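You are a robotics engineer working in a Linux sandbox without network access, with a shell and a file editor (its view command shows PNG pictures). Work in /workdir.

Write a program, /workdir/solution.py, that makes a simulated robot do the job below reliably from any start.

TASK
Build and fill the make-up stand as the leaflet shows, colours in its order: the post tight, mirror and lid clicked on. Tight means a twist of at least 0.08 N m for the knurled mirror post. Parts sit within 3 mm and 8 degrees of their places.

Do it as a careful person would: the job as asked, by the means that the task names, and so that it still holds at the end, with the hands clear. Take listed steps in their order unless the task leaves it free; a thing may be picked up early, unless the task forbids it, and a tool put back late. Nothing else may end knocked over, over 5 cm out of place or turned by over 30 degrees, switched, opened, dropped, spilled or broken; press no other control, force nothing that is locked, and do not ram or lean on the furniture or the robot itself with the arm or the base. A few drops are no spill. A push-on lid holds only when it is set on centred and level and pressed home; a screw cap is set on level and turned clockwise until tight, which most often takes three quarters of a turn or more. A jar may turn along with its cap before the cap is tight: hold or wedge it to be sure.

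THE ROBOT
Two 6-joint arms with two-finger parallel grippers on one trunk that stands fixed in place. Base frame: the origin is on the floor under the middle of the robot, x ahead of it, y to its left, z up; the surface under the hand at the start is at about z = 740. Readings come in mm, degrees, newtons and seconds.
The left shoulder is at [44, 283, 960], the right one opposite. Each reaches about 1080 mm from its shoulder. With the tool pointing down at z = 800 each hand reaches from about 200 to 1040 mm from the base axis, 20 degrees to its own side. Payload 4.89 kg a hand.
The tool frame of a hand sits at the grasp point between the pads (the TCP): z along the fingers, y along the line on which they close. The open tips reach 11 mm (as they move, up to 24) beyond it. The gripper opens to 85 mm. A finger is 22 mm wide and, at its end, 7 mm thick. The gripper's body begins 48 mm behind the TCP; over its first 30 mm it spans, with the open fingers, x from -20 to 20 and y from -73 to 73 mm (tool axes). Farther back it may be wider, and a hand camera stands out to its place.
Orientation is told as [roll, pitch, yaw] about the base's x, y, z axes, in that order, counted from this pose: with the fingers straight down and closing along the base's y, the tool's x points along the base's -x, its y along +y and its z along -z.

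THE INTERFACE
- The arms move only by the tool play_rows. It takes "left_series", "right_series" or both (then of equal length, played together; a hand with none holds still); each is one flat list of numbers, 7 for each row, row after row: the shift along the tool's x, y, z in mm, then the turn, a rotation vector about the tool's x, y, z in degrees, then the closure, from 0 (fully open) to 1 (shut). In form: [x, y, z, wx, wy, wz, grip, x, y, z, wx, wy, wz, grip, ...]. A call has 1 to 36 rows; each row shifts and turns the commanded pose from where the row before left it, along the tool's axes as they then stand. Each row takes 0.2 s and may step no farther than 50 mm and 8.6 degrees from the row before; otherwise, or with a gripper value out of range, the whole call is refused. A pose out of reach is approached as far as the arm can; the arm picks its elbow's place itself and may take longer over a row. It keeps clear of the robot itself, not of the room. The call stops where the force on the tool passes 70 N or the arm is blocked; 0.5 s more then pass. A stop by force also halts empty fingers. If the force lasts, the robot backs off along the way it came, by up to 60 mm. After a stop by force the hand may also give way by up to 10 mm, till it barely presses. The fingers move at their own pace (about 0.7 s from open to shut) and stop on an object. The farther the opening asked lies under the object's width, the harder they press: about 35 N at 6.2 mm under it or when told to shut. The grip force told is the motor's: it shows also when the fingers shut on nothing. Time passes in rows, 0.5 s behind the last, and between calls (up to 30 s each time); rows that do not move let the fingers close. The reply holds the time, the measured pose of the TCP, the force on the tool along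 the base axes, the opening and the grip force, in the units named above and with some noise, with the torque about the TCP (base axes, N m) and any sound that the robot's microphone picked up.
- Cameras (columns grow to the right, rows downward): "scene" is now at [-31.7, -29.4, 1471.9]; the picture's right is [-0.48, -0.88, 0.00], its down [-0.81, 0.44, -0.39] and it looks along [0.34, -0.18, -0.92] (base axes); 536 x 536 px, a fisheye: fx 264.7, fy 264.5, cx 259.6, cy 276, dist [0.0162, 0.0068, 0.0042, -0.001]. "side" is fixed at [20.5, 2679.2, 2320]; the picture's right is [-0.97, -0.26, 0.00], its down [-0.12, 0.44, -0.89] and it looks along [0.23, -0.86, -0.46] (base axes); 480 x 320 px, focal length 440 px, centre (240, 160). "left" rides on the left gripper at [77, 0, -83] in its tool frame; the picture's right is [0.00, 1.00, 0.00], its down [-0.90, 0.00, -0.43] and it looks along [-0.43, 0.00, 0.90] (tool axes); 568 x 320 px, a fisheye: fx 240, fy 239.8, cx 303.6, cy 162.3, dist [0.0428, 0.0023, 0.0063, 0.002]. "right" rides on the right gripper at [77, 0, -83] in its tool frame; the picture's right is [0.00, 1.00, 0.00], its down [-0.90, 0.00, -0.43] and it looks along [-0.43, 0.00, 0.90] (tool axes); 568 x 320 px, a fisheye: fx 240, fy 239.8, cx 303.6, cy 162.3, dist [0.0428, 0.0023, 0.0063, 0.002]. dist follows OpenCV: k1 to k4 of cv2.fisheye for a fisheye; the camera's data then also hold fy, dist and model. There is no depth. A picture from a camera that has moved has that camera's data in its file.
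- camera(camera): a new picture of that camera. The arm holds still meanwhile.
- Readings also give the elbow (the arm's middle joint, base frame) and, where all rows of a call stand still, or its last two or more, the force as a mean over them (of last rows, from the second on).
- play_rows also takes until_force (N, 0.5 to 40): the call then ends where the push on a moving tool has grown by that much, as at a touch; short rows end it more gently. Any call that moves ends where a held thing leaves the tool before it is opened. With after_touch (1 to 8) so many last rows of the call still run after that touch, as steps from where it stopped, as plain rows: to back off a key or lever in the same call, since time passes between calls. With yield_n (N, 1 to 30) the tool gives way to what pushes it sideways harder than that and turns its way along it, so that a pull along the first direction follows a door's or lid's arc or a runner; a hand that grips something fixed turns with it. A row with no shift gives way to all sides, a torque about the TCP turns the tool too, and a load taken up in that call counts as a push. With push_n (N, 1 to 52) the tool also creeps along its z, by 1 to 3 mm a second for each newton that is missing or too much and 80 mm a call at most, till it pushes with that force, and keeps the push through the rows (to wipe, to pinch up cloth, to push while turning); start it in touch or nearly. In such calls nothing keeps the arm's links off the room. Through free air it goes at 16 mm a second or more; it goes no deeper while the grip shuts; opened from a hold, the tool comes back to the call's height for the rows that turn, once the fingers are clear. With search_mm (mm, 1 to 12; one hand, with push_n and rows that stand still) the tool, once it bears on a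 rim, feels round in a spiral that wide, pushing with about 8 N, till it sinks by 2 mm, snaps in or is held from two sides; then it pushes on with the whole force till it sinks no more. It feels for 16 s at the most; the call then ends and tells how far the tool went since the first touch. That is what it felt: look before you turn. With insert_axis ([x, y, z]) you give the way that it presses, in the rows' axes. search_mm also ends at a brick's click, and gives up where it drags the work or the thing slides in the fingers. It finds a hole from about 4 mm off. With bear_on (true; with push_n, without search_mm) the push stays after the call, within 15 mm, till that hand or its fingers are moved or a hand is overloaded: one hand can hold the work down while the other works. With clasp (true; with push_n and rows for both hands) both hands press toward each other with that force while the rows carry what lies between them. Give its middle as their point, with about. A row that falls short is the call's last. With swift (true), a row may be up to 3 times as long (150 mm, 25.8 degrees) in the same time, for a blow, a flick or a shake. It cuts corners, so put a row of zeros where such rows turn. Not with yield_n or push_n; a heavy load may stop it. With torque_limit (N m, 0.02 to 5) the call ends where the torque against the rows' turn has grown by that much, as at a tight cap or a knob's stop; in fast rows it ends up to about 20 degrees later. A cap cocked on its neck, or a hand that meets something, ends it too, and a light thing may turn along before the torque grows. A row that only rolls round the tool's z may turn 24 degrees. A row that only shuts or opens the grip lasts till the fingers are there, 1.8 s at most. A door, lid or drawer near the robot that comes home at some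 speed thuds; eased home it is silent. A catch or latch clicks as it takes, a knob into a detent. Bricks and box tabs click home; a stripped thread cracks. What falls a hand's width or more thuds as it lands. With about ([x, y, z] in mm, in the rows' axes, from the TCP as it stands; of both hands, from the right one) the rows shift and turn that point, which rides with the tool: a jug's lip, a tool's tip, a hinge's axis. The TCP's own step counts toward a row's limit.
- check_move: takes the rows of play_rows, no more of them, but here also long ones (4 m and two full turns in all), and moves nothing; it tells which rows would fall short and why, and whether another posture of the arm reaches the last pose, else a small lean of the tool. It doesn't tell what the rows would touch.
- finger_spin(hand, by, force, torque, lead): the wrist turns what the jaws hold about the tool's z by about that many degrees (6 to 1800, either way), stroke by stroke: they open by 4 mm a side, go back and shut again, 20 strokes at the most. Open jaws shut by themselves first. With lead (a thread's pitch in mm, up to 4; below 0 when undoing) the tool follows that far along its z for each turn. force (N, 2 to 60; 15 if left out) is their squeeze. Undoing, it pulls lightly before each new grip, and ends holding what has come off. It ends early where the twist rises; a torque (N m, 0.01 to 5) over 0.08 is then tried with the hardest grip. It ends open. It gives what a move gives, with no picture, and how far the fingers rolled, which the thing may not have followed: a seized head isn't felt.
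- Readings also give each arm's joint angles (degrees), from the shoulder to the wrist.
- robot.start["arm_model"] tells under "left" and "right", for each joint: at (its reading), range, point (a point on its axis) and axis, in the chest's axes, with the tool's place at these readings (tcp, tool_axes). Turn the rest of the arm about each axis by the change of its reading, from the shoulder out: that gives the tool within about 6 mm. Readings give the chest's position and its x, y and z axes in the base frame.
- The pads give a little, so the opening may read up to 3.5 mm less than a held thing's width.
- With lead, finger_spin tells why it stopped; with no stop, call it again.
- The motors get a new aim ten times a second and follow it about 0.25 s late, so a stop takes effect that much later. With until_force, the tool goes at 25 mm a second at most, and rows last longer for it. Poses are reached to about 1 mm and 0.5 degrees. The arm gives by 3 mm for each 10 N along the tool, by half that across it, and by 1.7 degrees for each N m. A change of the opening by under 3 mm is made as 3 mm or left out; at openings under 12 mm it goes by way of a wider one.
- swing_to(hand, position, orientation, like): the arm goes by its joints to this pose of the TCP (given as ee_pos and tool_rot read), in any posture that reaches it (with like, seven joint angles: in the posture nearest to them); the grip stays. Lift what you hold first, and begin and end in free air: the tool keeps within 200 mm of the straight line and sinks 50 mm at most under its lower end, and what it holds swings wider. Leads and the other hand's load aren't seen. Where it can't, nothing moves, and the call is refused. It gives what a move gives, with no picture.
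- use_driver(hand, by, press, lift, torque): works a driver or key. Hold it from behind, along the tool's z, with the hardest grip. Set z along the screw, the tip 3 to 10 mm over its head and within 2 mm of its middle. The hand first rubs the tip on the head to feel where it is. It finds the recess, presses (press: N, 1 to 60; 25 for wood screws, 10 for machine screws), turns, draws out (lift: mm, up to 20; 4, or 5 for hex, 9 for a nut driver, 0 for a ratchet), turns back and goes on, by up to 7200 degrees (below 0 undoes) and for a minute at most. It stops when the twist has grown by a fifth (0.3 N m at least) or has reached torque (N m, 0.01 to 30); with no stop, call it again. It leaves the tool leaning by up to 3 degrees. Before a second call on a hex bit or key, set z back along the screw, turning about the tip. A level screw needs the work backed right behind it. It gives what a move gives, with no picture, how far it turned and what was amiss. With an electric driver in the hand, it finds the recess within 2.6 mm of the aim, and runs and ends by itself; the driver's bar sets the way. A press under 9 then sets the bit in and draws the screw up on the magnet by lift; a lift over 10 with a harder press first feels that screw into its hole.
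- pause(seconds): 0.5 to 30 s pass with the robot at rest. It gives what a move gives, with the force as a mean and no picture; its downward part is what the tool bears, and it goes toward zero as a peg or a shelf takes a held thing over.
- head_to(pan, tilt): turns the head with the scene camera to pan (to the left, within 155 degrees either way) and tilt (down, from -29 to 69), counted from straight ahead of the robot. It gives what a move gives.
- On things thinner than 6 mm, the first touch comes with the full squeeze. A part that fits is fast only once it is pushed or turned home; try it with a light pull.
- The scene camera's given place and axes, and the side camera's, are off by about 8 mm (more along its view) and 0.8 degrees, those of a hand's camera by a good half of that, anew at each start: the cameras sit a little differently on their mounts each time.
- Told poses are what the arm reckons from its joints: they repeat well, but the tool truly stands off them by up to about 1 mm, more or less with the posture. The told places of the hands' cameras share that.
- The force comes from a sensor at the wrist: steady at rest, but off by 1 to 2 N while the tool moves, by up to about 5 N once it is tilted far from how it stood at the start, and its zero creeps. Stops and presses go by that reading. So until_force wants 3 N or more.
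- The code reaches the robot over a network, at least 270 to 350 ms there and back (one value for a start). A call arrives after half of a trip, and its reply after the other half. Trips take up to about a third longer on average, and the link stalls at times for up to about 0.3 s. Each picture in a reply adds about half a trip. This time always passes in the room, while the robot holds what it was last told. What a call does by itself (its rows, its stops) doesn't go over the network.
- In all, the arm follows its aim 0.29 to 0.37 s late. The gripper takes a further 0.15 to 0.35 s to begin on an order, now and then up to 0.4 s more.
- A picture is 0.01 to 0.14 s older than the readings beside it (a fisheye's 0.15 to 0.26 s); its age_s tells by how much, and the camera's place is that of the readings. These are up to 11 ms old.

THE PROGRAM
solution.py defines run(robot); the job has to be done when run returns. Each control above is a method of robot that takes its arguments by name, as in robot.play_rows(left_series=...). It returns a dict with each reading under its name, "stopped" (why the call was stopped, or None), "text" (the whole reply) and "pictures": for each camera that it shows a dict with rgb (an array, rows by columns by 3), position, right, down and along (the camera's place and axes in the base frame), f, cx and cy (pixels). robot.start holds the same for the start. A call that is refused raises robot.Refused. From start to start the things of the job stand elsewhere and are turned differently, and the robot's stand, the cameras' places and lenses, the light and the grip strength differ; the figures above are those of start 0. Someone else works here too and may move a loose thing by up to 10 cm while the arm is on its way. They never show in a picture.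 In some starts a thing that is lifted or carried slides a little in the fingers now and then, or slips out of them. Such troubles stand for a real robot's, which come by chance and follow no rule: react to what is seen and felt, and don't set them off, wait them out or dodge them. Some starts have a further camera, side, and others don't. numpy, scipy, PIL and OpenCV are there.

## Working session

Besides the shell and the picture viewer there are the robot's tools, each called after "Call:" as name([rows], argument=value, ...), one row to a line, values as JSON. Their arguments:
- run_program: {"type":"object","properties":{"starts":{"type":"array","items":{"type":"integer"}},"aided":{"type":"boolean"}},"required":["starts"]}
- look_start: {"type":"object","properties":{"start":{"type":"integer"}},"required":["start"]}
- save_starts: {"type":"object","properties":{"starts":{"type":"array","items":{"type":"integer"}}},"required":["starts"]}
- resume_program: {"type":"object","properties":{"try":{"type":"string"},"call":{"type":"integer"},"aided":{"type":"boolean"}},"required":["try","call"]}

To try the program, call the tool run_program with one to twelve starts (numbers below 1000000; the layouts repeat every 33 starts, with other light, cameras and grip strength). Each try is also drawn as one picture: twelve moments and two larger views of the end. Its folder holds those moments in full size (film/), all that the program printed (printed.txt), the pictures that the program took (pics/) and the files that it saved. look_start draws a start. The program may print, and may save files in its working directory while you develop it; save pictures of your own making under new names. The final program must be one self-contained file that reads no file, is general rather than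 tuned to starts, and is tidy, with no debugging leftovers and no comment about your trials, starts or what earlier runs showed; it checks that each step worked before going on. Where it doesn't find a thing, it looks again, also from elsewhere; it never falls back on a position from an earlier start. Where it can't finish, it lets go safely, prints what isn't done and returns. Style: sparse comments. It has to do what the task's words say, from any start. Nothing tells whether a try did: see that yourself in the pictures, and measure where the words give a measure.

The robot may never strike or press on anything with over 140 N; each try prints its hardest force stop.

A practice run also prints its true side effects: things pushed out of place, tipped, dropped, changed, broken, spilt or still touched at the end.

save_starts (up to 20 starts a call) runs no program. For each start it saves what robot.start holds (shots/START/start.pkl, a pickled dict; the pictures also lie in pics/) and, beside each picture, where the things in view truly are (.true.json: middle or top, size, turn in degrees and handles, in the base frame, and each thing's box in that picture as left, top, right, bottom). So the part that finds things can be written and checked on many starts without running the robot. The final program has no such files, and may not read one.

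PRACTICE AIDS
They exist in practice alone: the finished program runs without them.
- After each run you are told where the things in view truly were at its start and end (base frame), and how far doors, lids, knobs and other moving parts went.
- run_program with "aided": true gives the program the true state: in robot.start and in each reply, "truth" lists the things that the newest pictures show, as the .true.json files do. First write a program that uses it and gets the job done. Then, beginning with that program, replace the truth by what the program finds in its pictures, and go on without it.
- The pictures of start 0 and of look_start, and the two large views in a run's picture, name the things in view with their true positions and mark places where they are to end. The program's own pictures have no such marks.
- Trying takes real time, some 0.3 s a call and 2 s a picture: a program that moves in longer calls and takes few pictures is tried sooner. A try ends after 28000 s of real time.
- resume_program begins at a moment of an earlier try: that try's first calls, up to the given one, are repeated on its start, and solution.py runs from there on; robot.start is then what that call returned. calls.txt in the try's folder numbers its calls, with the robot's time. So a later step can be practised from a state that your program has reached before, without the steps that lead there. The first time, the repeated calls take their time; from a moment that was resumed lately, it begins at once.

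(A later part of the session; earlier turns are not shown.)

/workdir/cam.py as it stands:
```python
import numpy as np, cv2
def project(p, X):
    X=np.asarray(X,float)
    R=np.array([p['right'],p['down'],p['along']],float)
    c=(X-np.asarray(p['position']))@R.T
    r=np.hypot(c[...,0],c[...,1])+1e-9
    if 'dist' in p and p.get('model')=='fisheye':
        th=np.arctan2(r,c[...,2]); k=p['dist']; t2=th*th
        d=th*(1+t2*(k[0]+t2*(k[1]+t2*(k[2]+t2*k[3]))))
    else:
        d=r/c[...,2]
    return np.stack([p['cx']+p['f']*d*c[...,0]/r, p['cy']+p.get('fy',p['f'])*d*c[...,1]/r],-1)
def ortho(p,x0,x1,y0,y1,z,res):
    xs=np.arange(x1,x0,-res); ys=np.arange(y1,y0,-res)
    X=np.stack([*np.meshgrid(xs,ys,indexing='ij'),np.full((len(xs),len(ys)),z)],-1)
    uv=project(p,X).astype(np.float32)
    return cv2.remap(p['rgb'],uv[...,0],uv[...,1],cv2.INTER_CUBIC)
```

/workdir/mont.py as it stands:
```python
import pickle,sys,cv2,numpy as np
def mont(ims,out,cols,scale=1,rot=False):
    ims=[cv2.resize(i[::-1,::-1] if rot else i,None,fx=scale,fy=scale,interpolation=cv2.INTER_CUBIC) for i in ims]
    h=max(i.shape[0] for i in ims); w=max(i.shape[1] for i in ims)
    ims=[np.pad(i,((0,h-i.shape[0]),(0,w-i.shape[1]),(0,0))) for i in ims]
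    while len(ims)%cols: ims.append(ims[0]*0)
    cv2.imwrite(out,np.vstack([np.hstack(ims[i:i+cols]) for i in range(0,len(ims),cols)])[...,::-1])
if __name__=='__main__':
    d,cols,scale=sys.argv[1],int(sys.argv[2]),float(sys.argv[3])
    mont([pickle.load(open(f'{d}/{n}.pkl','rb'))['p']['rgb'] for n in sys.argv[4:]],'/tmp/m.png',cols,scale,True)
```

View /tmp/m.png

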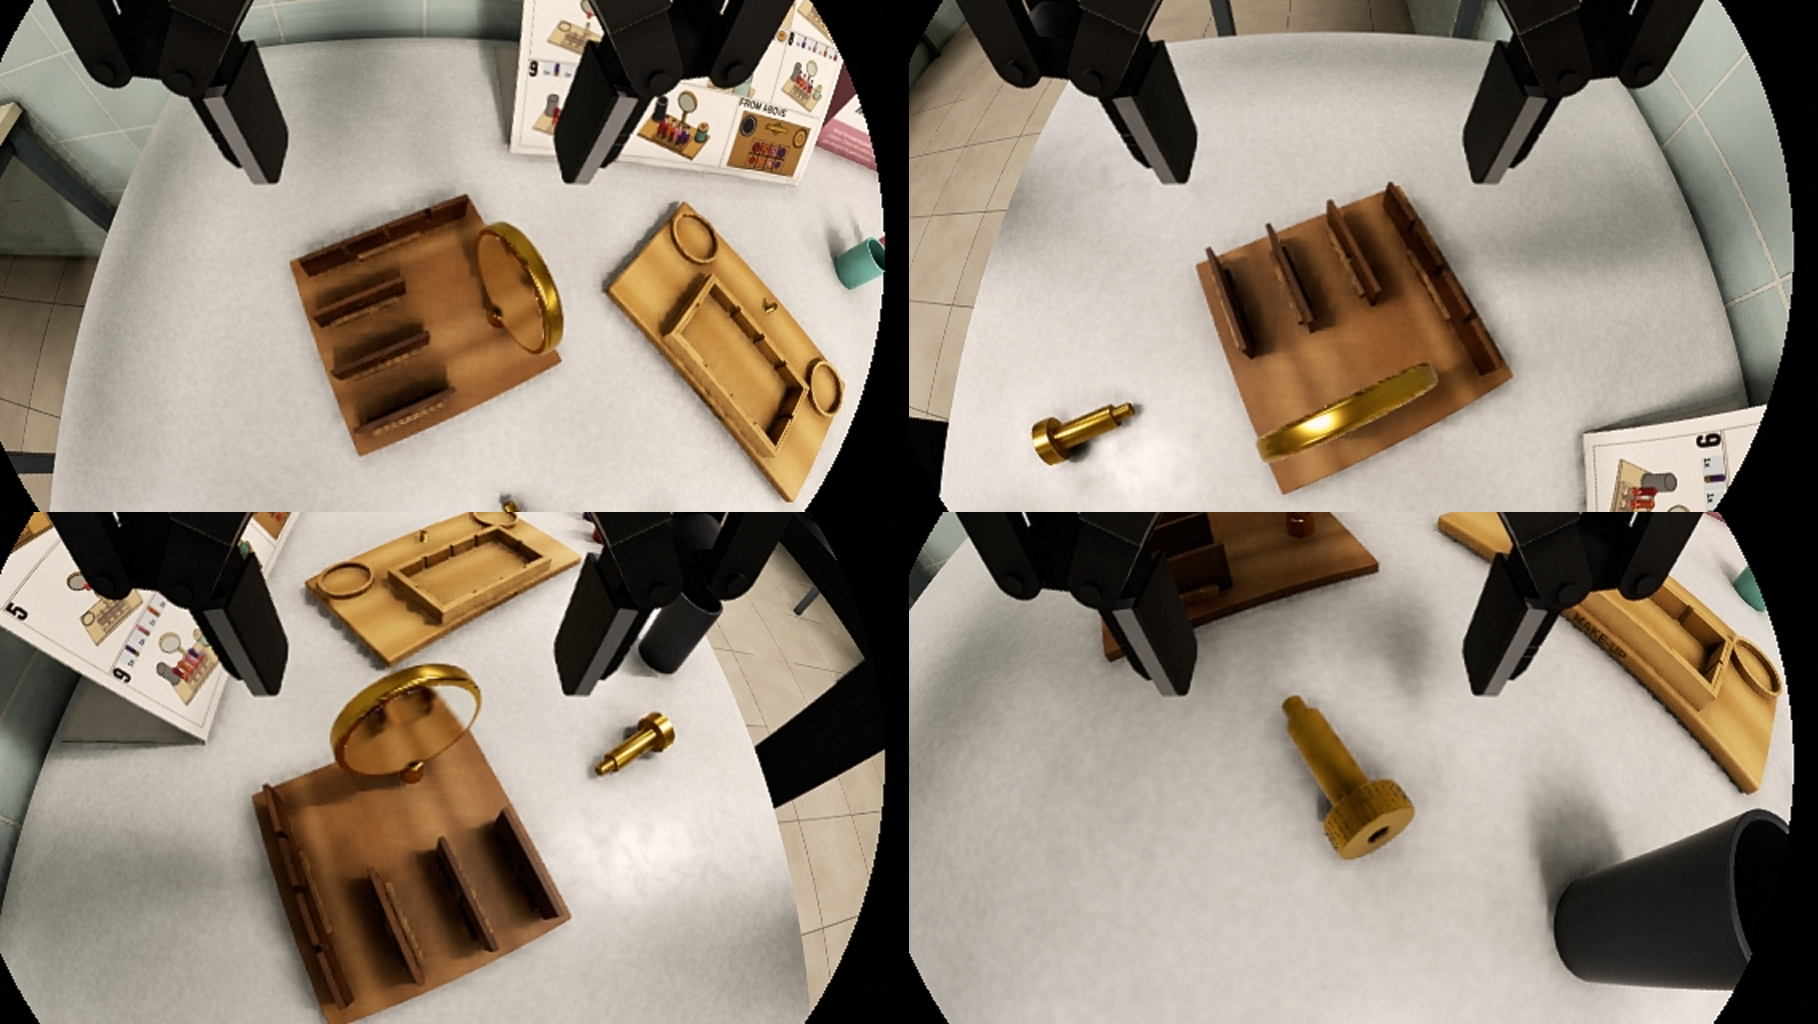

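```bash
cd /workdir; ls runs/004_start20/*.pkl | xargs -n1 basename | tr '\n' ' '; python3 mont.py runs/004_start20 3 1 base{0..10} base12 base14 base15 base16
```

```text
base0.pkl base1.pkl base10.pkl base12.pkl base14.pkl base15.pkl base16.pkl base17.pkl base2.pkl base3.pkl base4.pkl base5.pkl base6.pkl base7.pkl base8.pkl base9.pkl f0.pkl f10.pkl f20.pkl f30.pkl f40.pkl f55.pkl f70.pkl f85.pkl lid0.pkl lid1.pkl lid2.pkl lid3.pkl lid4.pkl lid5.pkl post0.pkl post1.pkl post2.pkl post3.pkl post4.pkl rack1.pkl rack10.pkl rack11.pkl rack12.pkl rack13.pkl rack14.pkl rack2.pkl rack3.pkl rack4.pkl rack5.pkl rack6.pkl rack7.pkl rack8.pkl rack9.pkl 
```

View /tmp/m.png

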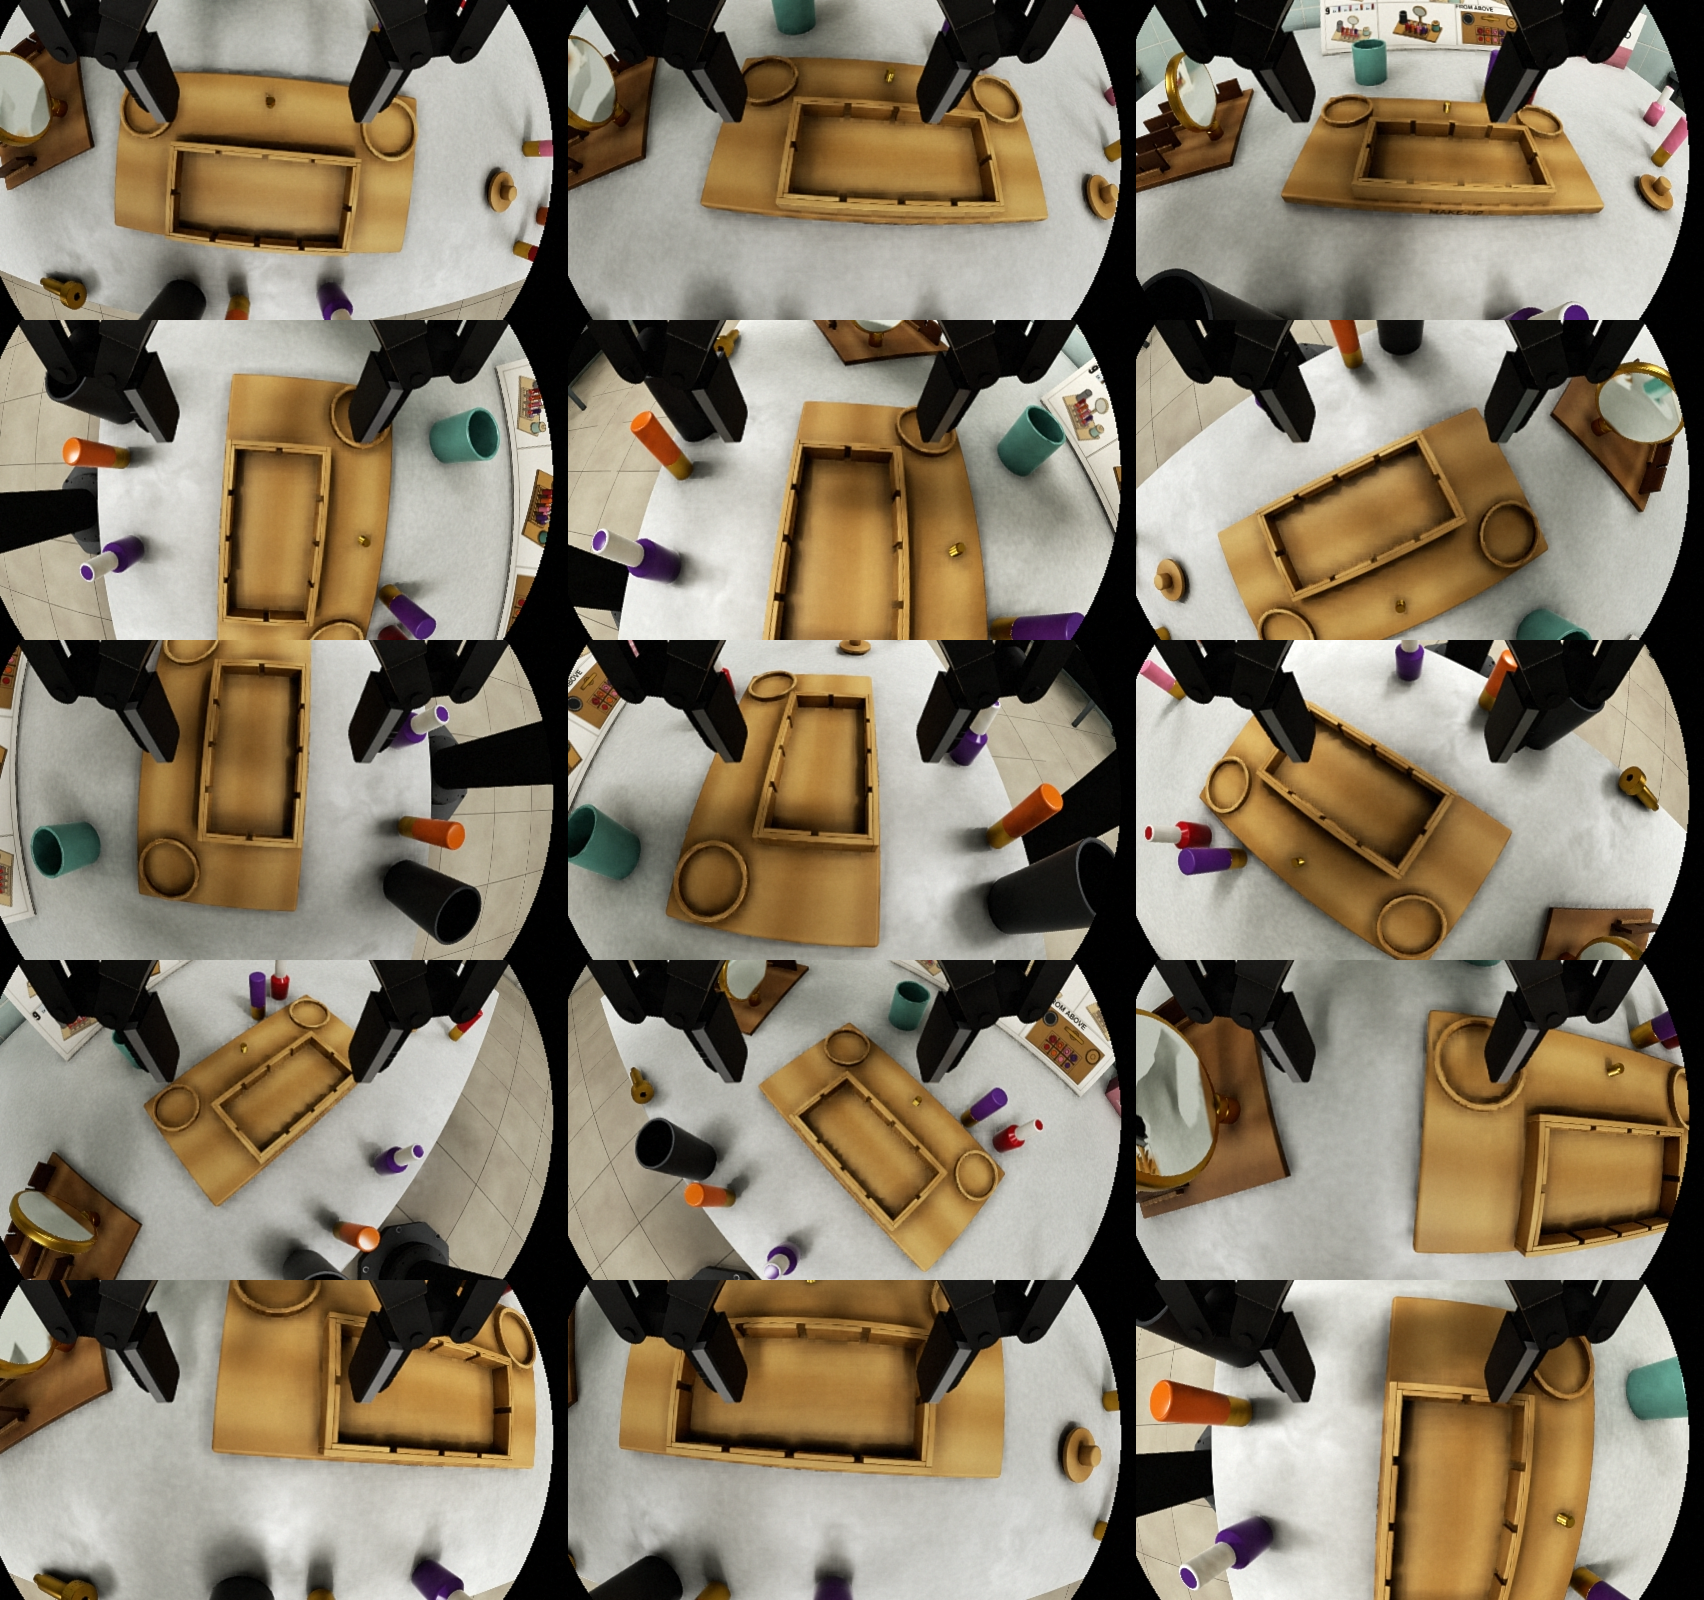

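```bash
cd /workdir; cat > ba.py <<'E'
import pickle,cv2,numpy as np,sys,itertools
from scipy.optimize import least_squares
from scipy.spatial.transform import Rotation as Rot
from cam import *
from lib0 import rpy
np.set_printoptions(precision=2,suppress=True,linewidth=150)
def rays(p,uv):
    x=(uv[...,0]-p['cx'])/p['f']; y=(uv[...,1]-p['cy'])/p['fy']; d=np.hypot(x,y)+1e-12; th=d.copy(); k=p['dist']
    for _ in range(8):
        t2=th*th; th=d/(1+t2*(k[0]+t2*(k[1]+t2*(k[2]+t2*k[3]))))
    return np.stack([np.sin(th)*x/d,np.sin(th)*y/d,np.cos(th)],-1)
def corr(p,x):
    R=np.array([p['right'],p['down'],p['along']]).T
    U,_,V=np.linalg.svd(R); R=U@V
    q=dict(p); q['position']=p['position']+R@x[:3]; R=R@Rot.from_rotvec(np.radians(x[3:6])).as_matrix()
    q['right'],q['down'],q['along']=R.T
    return q
def load(d,n): return pickle.load(open(f'{d}/{n}.pkl','rb'))['p']
if __name__=='__main__':
    d='runs/004_start20'
    names=[f'base{i}' for i in (1,2,3,4,5,6,7,8,9,10,12,14,15,16,17)]+[f'post{i}' for i in range(5)]+[f'rack{i}' for i in range(1,15)]
    P=[load(d,n) for n in names]
    # table texture patches matched in ortho views
    x=np.zeros(6)
    for it in range(3):
        O=[];M=[]
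        x0,x1,y0,y1,res=560,1050,-200,620,0.7
        for p in P:
            q=corr(p,x); g=dict(q); 
            o=ortho(q,x0,x1,y0,y1,740,res).astype(np.float32)
            xs=np.arange(x1,x0,-res); ys=np.arange(y1,y0,-res); X=np.stack([*np.meshgrid(xs,ys,indexing='ij'),np.full((len(xs),len(ys)),740)],-1)
            dist=np.linalg.norm(X-q['position'],axis=-1)
            m=(o.min(-1)>90)&(o.max(-1)-o.min(-1)<25)&(dist<280)
            m=cv2.erode(m.astype(np.uint8),np.ones((49,49),np.uint8))
            g=np.log(o.mean(-1).clip(1)); g=cv2.GaussianBlur(g,(0,0),1.2)-cv2.GaussianBlur(g,(0,0),5)
            O.append(g);M.append(m)
        obs=[]; S=14 if it==0 else 5
        for i,j in itertools.combinations(range(len(P)),2):
            m=M[i]&M[j]; 
            for r in range(40,m.shape[0]-40,40):
                for c in range(40,m.shape[1]-40,40):
                    if not m[r,c]: continue
                    t=O[i][r-22:r+23,c-22:c+23]; w=O[j][r-22-S:r+23+S,c-22-S:c+23+S]
                    cc=cv2.matchTemplate(w,t,cv2.TM_CCOEFF_NORMED); a,b=np.unravel_index(cc.argmax(),cc.shape)
                    if cc[a,b]<0.55 or min(a,b)==0 or max(a,b)==2*S: continue
                    da=0.5*(cc[a-1,b]-cc[a+1,b])/(cc[a-1,b]-2*cc[a,b]+cc[a+1,b]); db=0.5*(cc[a,b-1]-cc[a,b+1])/(cc[a,b-1]-2*cc[a,b]+cc[a,b+1])
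                    A=[x1-r*res,y1-c*res,740]; B=[x1-(r+a+da-S)*res,y1-(c+b+db-S)*res,740]
                    obs.append((i,j,*rays(P[i],project(corr(P[i],x),A)),*rays(P[j],project(corr(P[j],x),B))))
        obs=np.array(obs); I=obs[:,0].astype(int); J=obs[:,1].astype(int)
        def f(x):
            Q=[corr(p,x) for p in P]; C=np.array([q['position'] for q in Q]); R=np.array([[q['right'],q['down'],q['along']] for q in Q])
            def hit(I,r):
                w=np.einsum('nk,nkj->nj',r,R[I]); return C[I]+w*((x[6]+740-C[I,2])/w[:,2])[:,None]
            return (hit(I,obs[:,2:5])-hit(J,obs[:,5:8]))[:,:2].ravel()
        r=least_squares(f,np.r_[x[:6],0],loss='soft_l1',f_scale=0.5); x=r.x
        print(len(obs),x,np.median(np.abs(r.fun)),np.percentile(np.abs(r.fun),90))
    np.save('cal20.npy',x)
    e=r.fun.reshape(-1,2)
    for i,n in enumerate(names): 
        v=np.r_[e[I==i],-e[J==i]]
        print(n,len(v),np.median(v,0) if len(v) else '',end='; ')
E
time python3 ba.py
```

```text
838 [-0.54  4.51  7.27 -0.14  0.3  -0.11  0.33] 0.1947300975654116 0.5037914856600558
1431 [-0.39  4.58  7.27 -0.12  0.26 -0.12  0.28] 0.20348859887374715 0.5200136879771435
1437 [-0.39  4.58  7.27 -0.12  0.26 -0.12  0.28] 0.20305506479819257 0.5164712300171576
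base1 158 [ 0.02 -0.05]; base2 116 [-0.11 -0.32]; base3 131 [ 0.21 -0.14]; base4 59 [ 0.16 -0.14]; base5 69 [-0.13 -0.06]; base6 102 [-0.15  0.14]; base7 45 [-0.    0.03]; base8 122 [-0.01 -0.2 ]; base9 75 [-0.02 -0.07]; base10 54 [-0.13 -0.05]; base12 87 [0.2  0.26]; base14 184 [-0.04  0.04]; base15 133 [0.18 0.25]; base16 64 [-0.07  0.18]; base17 60 [ 0.09 -0.12]; post0 72 [0.05 0.1 ]; post1 142 [-0.18  0.17]; post2 180 [ 0.   -0.28]; post3 103 [0.23 0.18]; post4 108 [0.18 0.04]; rack1 57 [-0.12 -0.15]; rack2 106 [ 0.31 -0.03]; rack3 0 ; rack4 19 [-0.15  0.09]; rack5 44 [-0.02  0.04]; rack6 0 ; rack7 53 [-0.37  0.07]; rack8 74 [-0.37 -0.3 ]; rack9 0 ; rack10 0 ; rack11 81 [-0.32  0.03]; rack12 116 [-0.03 -0.01]; rack13 113 [-0.24  0.09]; rack14 147 [ 0.08 -0.02]; 
real	0m23.519s
user	0m23.614s
sys	0m1.017s
```

```bash
cd /workdir; cat > meas.py <<'E'
from ba import *
X20=np.load('cal20.npy')
def L(n): return corr(load('runs/004_start20',n),X20)
def plane(p,o,u,v,ur,vr,res):
    us=np.arange(ur[0],ur[1]+1e-6,res); vs=np.arange(vr[1],vr[0]-1e-6,-res)
    X=np.array(o)+us[None,:,None]*np.array(u)+vs[:,None,None]*np.array(v)
    uv=project(p,X).astype(np.float32)
    return cv2.remap(p['rgb'],uv[...,0],uv[...,1],cv2.INTER_CUBIC)
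def grid(im,ur,vr,res,step=10):
    im=im.copy()
    for u in range(int(np.ceil(ur[0]/step))*step,int(ur[1])+1,step):
        c=int(round((u-ur[0])/res)); cv2.line(im,(c,0),(c,8),(0,0,255),1); cv2.putText(im,str(u),(c-10,20),0,0.35,(0,0,255),1)
        for v in range(int(np.ceil(vr[0]/step))*step,int(vr[1])+1,step): im[min(im.shape[0]-1,int(round((vr[1]-v)/res))),min(c,im.shape[1]-1)]=(0,255,255)
    for v in range(int(np.ceil(vr[0]/step))*step,int(vr[1])+1,step):
        r=int(round((vr[1]-v)/res)); cv2.line(im,(0,r),(8,r),(0,0,255),1); cv2.putText(im,str(v),(10,r+4),0,0.35,(0,0,255),1)
    return im
def frame(yaw): a=np.radians(yaw); return np.array([np.cos(a),np.sin(a),0]),np.array([-np.sin(a),np.cos(a),0])
def stack(ims):
    A=np.array(ims,float); ok=(A.max(-1)>0)&((A.max(-1)-A.min(-1)>12)|(A.max(-1)>150)); A[~ok]=np.nan
    import warnings; warnings.simplefilter('ignore')
    return np.nan_to_num(np.nanmean(A,0)).astype(np.uint8)
def save(im,f='/tmp/m.png'): cv2.imwrite(f,im[...,::-1])
E
python3 - <<'E'
from meas import *
u,v=frame(-94); P=[L(f'base{i}') for i in (1,3,4,5,6,7,8,10,12,14,15,16,17)]
ur,vr=(-150,150),(-85,85)
# height by sharpness
def sharp(z,ur,vr):
    im=stack([plane(p,[781,77,z],u,v,ur,vr,0.4) for p in P]).astype(float).mean(-1)
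    return (np.hypot(*np.gradient(im))**2).mean()
for nm,a,b in (('edge',(-145,-100),(-80,-30)),('ring',(-140,-80),(15,70)),('frame',(-80,80),(-75,20))):
    print(nm,[(z,round(sharp(z,a,b),1)) for z in range(748,774,1)])
save(np.vstack([grid(stack([plane(p,[781,77,z],u,v,ur,vr,0.2) for p in P]),ur,vr,0.2) for z in (770.3,)]))
E
```

```text
edge [(748, np.float64(7.9)), (749, np.float64(8.5)), (750, np.float64(9.4)), (751, np.float64(10.3)), (752, np.float64(10.4)), (753, np.float64(9.4)), (754, np.float64(7.6)), (755, np.float64(6.2)), (756, np.float64(5.5)), (757, np.float64(5.0)), (758, np.float64(4.6)), (759, np.float64(4.2)), (760, np.float64(4.1)), (761, np.float64(4.0)), (762, np.float64(4.0)), (763, np.float64(4.0)), (764, np.float64(4.0)), (765, np.float64(4.1)), (766, np.float64(4.0)), (767, np.float64(4.0)), (768, np.float64(3.9)), (769, np.float64(3.9)), (770, np.float64(3.9)), (771, np.float64(3.9)), (772, np.float64(3.8)), (773, np.float64(3.8))]
ring [(748, np.float64(5.2)), (749, np.float64(5.4)), (750, np.float64(5.5)), (751, np.float64(5.7)), (752, np.float64(6.2)), (753, np.float64(7.2)), (754, np.float64(8.3)), (755, np.float64(9.7)), (756, np.float64(11.9)), (757, np.float64(14.8)), (758, np.float64(17.9)), (759, np.float64(21.1)), (760, np.float64(23.1)), (761, np.float64(23.2)), (762, np.float64(34.3)), (763, np.float64(30.2)), (764, np.float64(30.5)), (765, np.float64(33.1)), (766, np.float64(27.4)), (767, np.float64(24.3)), (768, np.float64(24.7)), (769, np.float64(24.7)), (770, np.float64(24.5)), (771, np.float64(24.1)), (772, np.float64(23.4)), (773, np.float64(23.9))]
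frame [(748, np.float64(7.7)), (749, np.float64(7.9)), (750, np.float64(8.1)), (751, np.float64(8.2)), (752, np.float64(8.6)), (753, np.float64(9.3)), (754, np.float64(10.0)), (755, np.float64(10.7)), (756, np.float64(11.1)), (757, np.float64(11.4)), (758, np.float64(11.7)), (759, np.float64(12.2)), (760, np.float64(12.7)), (761, np.float64(13.4)), (762, np.float64(14.2)), (763, np.float64(15.3)), (764, np.float64(16.5)), (765, np.float64(18.0)), (766, np.float64(20.5)), (767, np.float64(24.1)), (768, np.float64(29.7)), (769, np.float64(37.1)), (770, np.float64(41.5)), (771, np.float64(36.7)), (772, np.float64(29.1)), (773, np.float64(23.4))]
```

View /tmp/m.png

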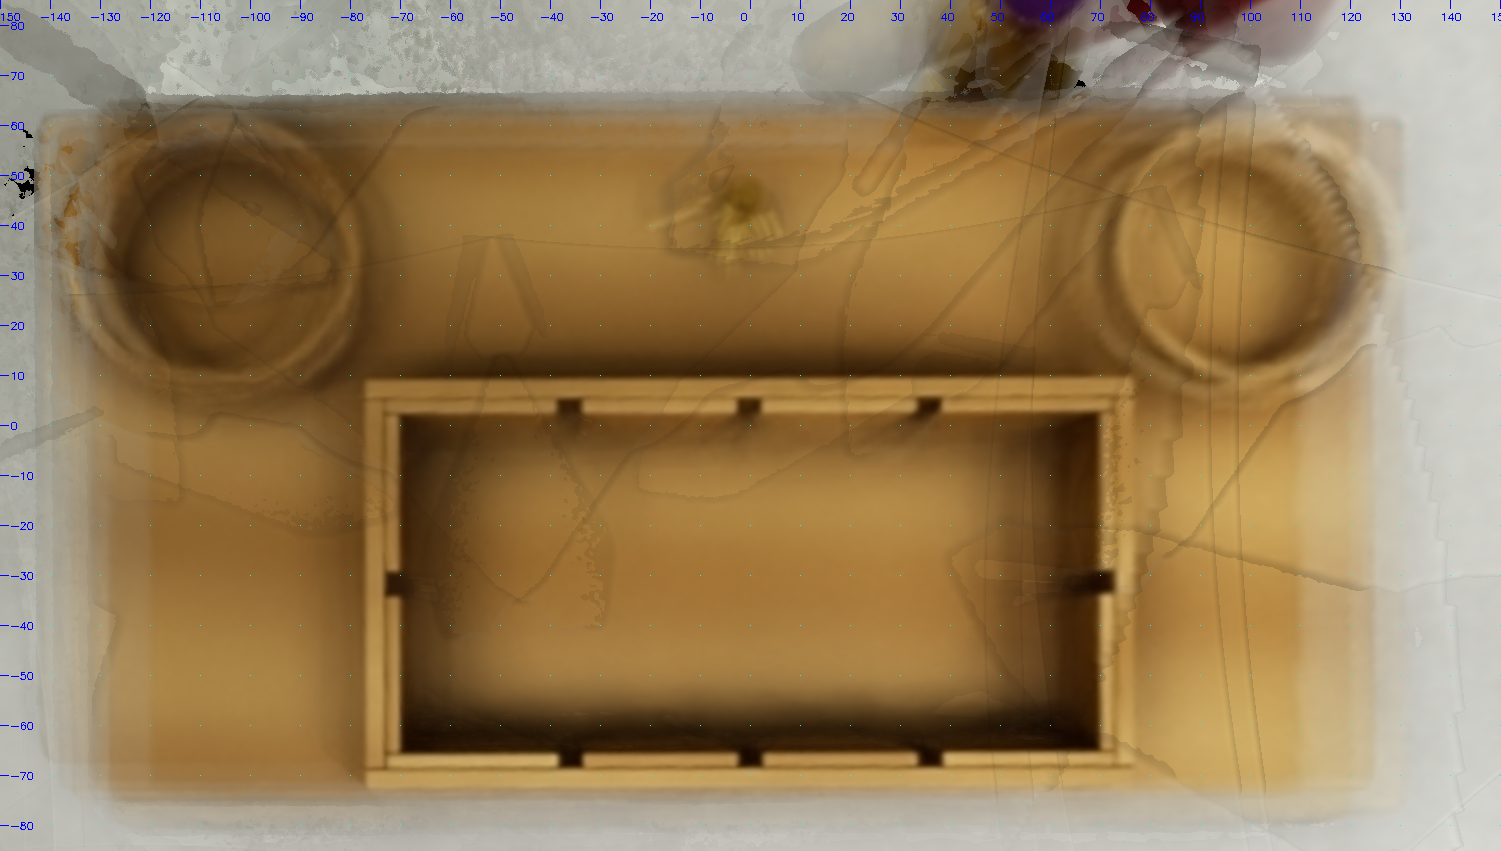

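```bash
cd /workdir; python3 - <<'E'
from meas import *
u,v=frame(-94); P=[L(f'base{i}') for i in (1,3,4,5,6,7,8,10,12,14,15,16,17)]
from mont import mont
ims=[]
for z,ur,vr in ((760.3,(-145,-70),(5,80)),(760.3,(70,145),(5,80)),(752.3,(70,145),(-80,-5))):
    ims.append(grid(stack([plane(p,[781,77,z],u,v,ur,vr,0.15) for p in P]),ur,vr,0.15))
for z in (761,763,765):
    ur,vr=(-12,12),(38,62)
    ims.append(grid(stack([plane(p,[781,77,z],u,v,ur,vr,0.05) for p in P]),ur,vr,0.05,2))
mont(ims,'/tmp/m.png',3)
mont([L(f'rack{i}')['rgb'] for i in (1,2,4,5,7,8,11,12,13,14)]+[L('lid2')['rgb'],L('lid5')['rgb']],'/tmp/l.png',3,1,True)
E
```

```text
(no output)
```

View /tmp/m.png

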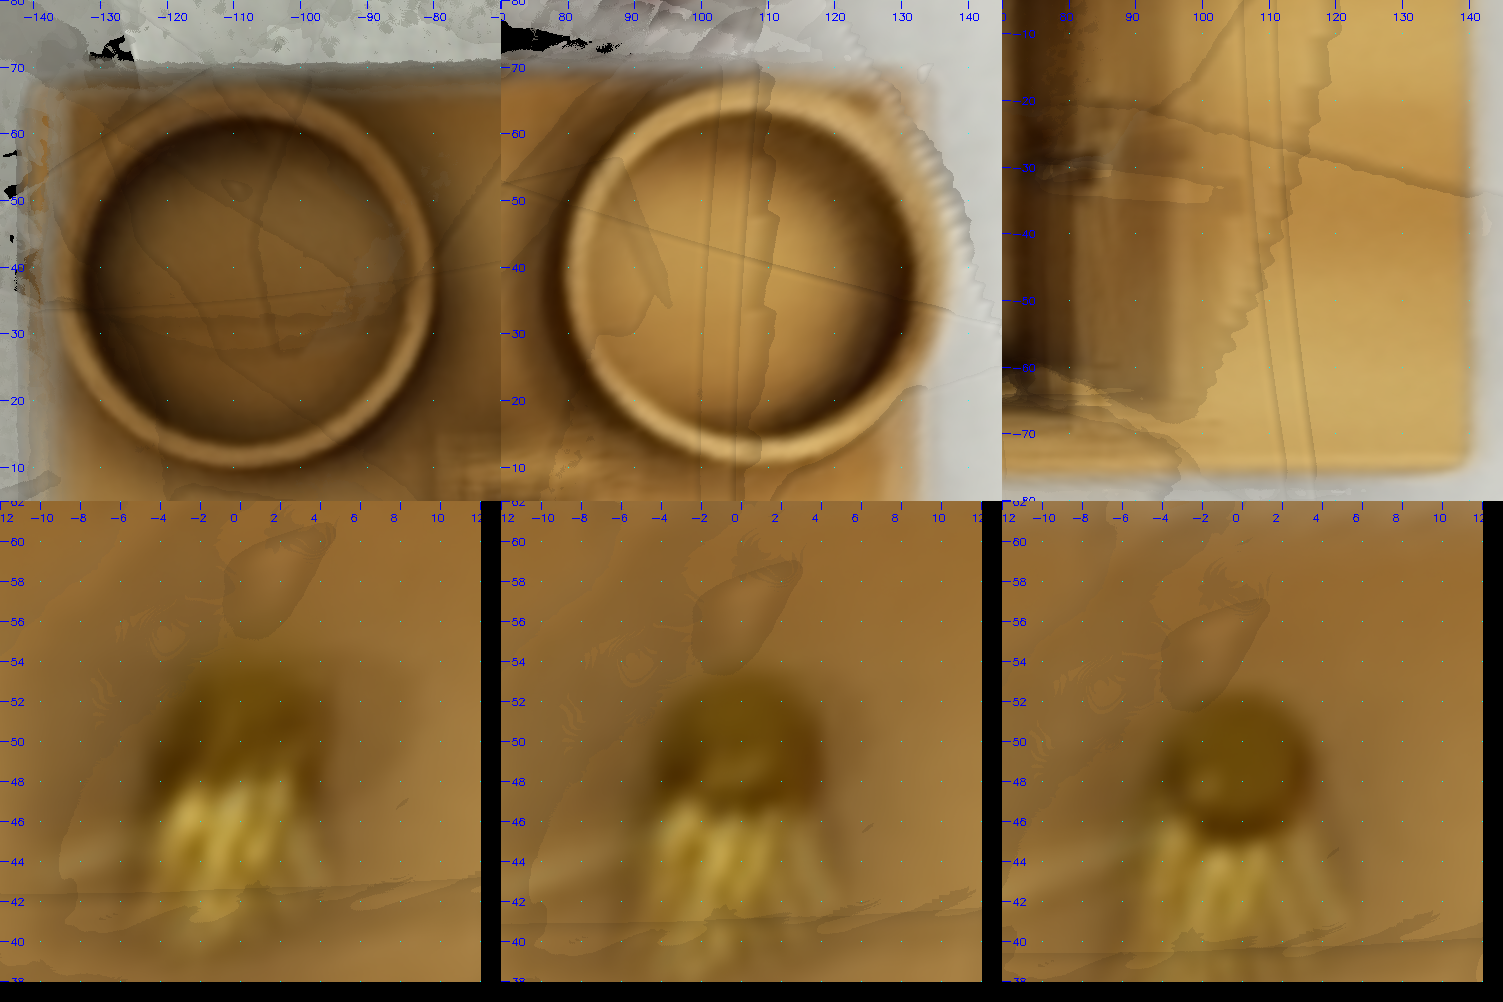

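View /tmp/l.png

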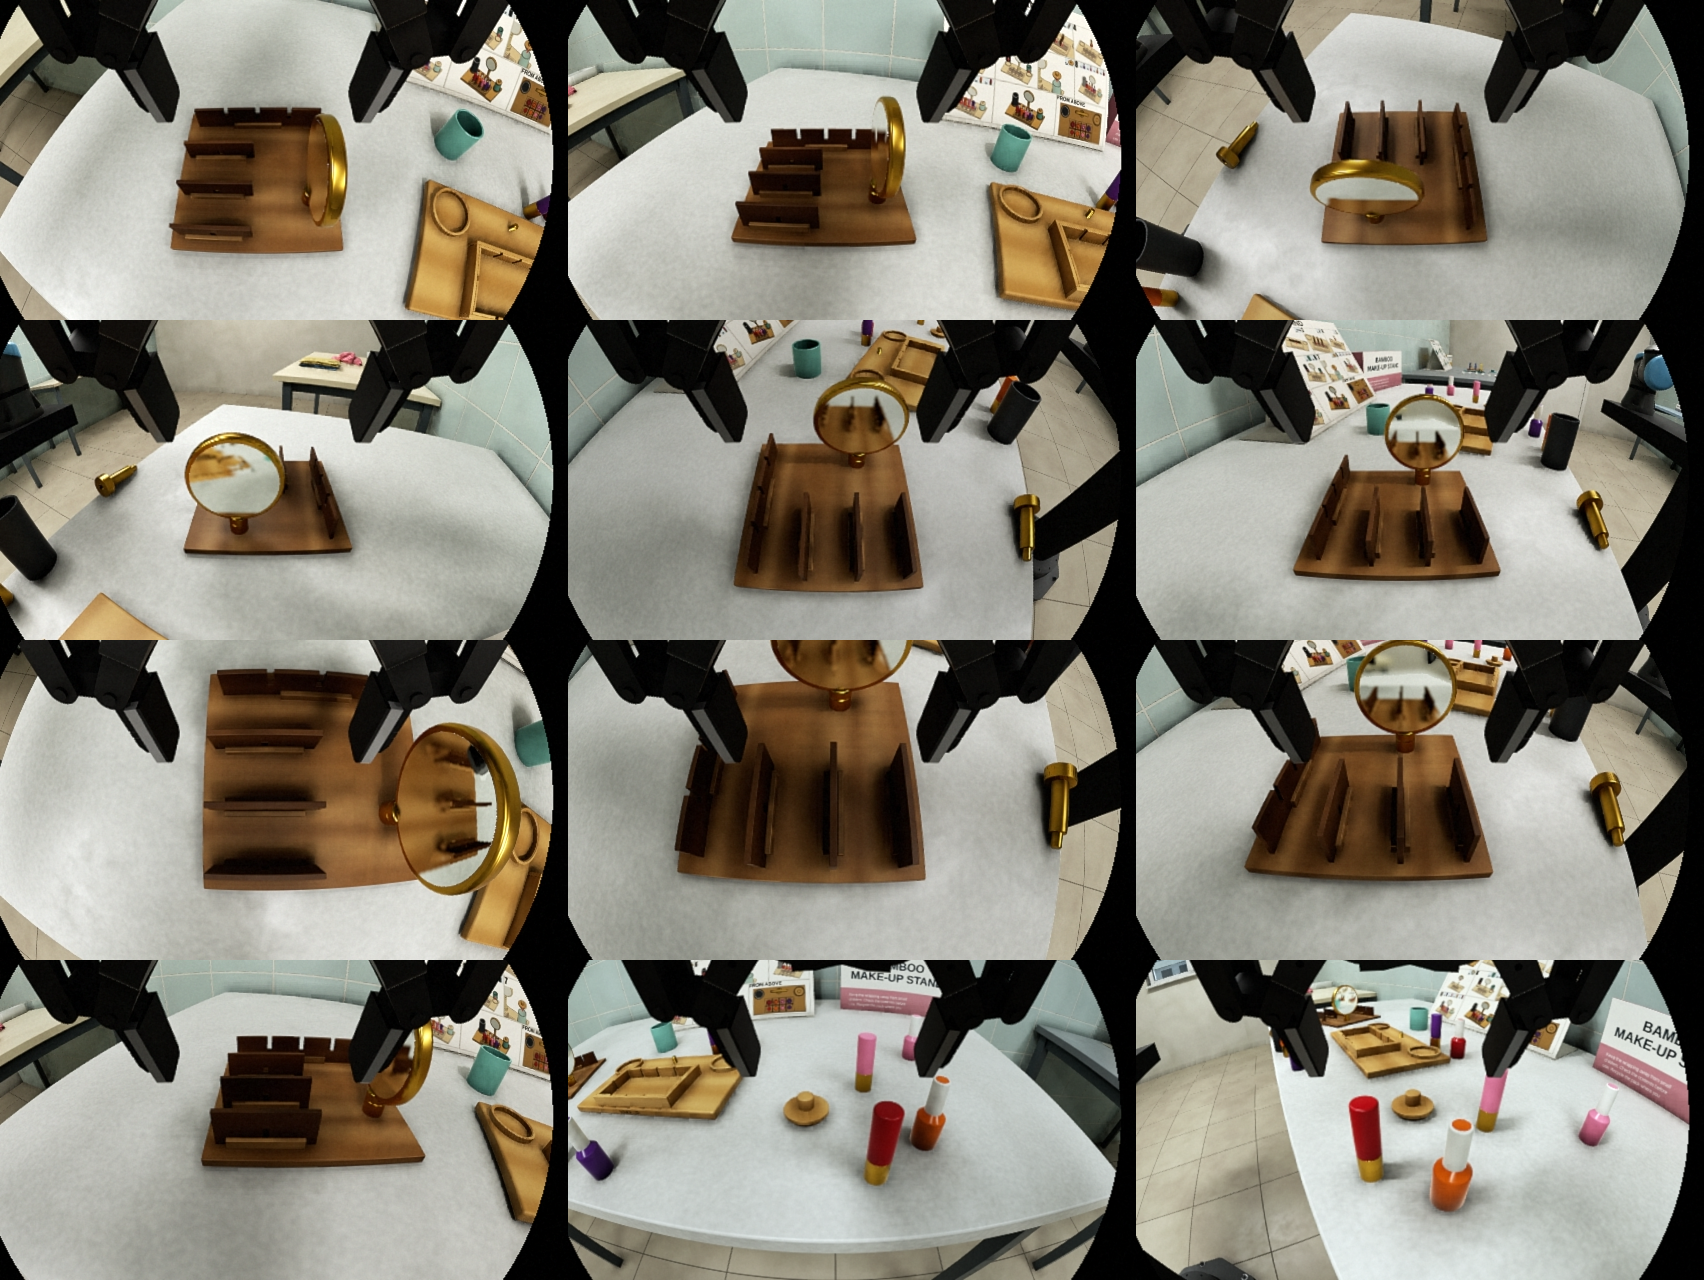

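```bash
cd /workdir; python3 - <<'E'
from meas import *
from mont import mont
u,v=frame(-71); P=[L(f'rack{i}') for i in (1,3,4,6,7,9,10,11,12,13)]
o=np.array([872,430,0.]); Z=np.array([0,0,1.])
ur,vr=(-90,90),(-170,25)
ims=[grid(stack([plane(p,o+Z*z,u,v,ur,vr,0.25) for p in P]),ur,vr,0.25) for z in (748.3,778.3)]
mont(ims,'/tmp/m.png',2)
ims=[]
ur,vr=(-150,-30),(740,860)
for n in ('rack8','rack5'): ims.append(grid(plane(L(n),o+u*58,v,Z,ur,vr,0.2),ur,vr,0.2))
ur,vr=(0,120),(740,860)
ims.append(grid(plane(L('rack2'),o-v*92,u,Z,ur,vr,0.2),ur,vr,0.2))
ur,vr=(-90,10),(735,790)
ims.append(grid(plane(L('rack14'),o-v*135,u,Z,ur,vr,0.17),ur,vr,0.17))
ur,vr=(-80,40),(735,790)
ims.append(grid(plane(L('rack1'),o-v*2,u,Z,ur,vr,0.2),ur,vr,0.2))
ur,vr=(-110,-70),(735,790)
ims.append(grid(plane(L('rack13'),o-u*65,v,Z,ur,vr,0.1),ur,vr,0.1))
mont(ims,'/tmp/l.png',3)
E
```

```text
(no output)
```

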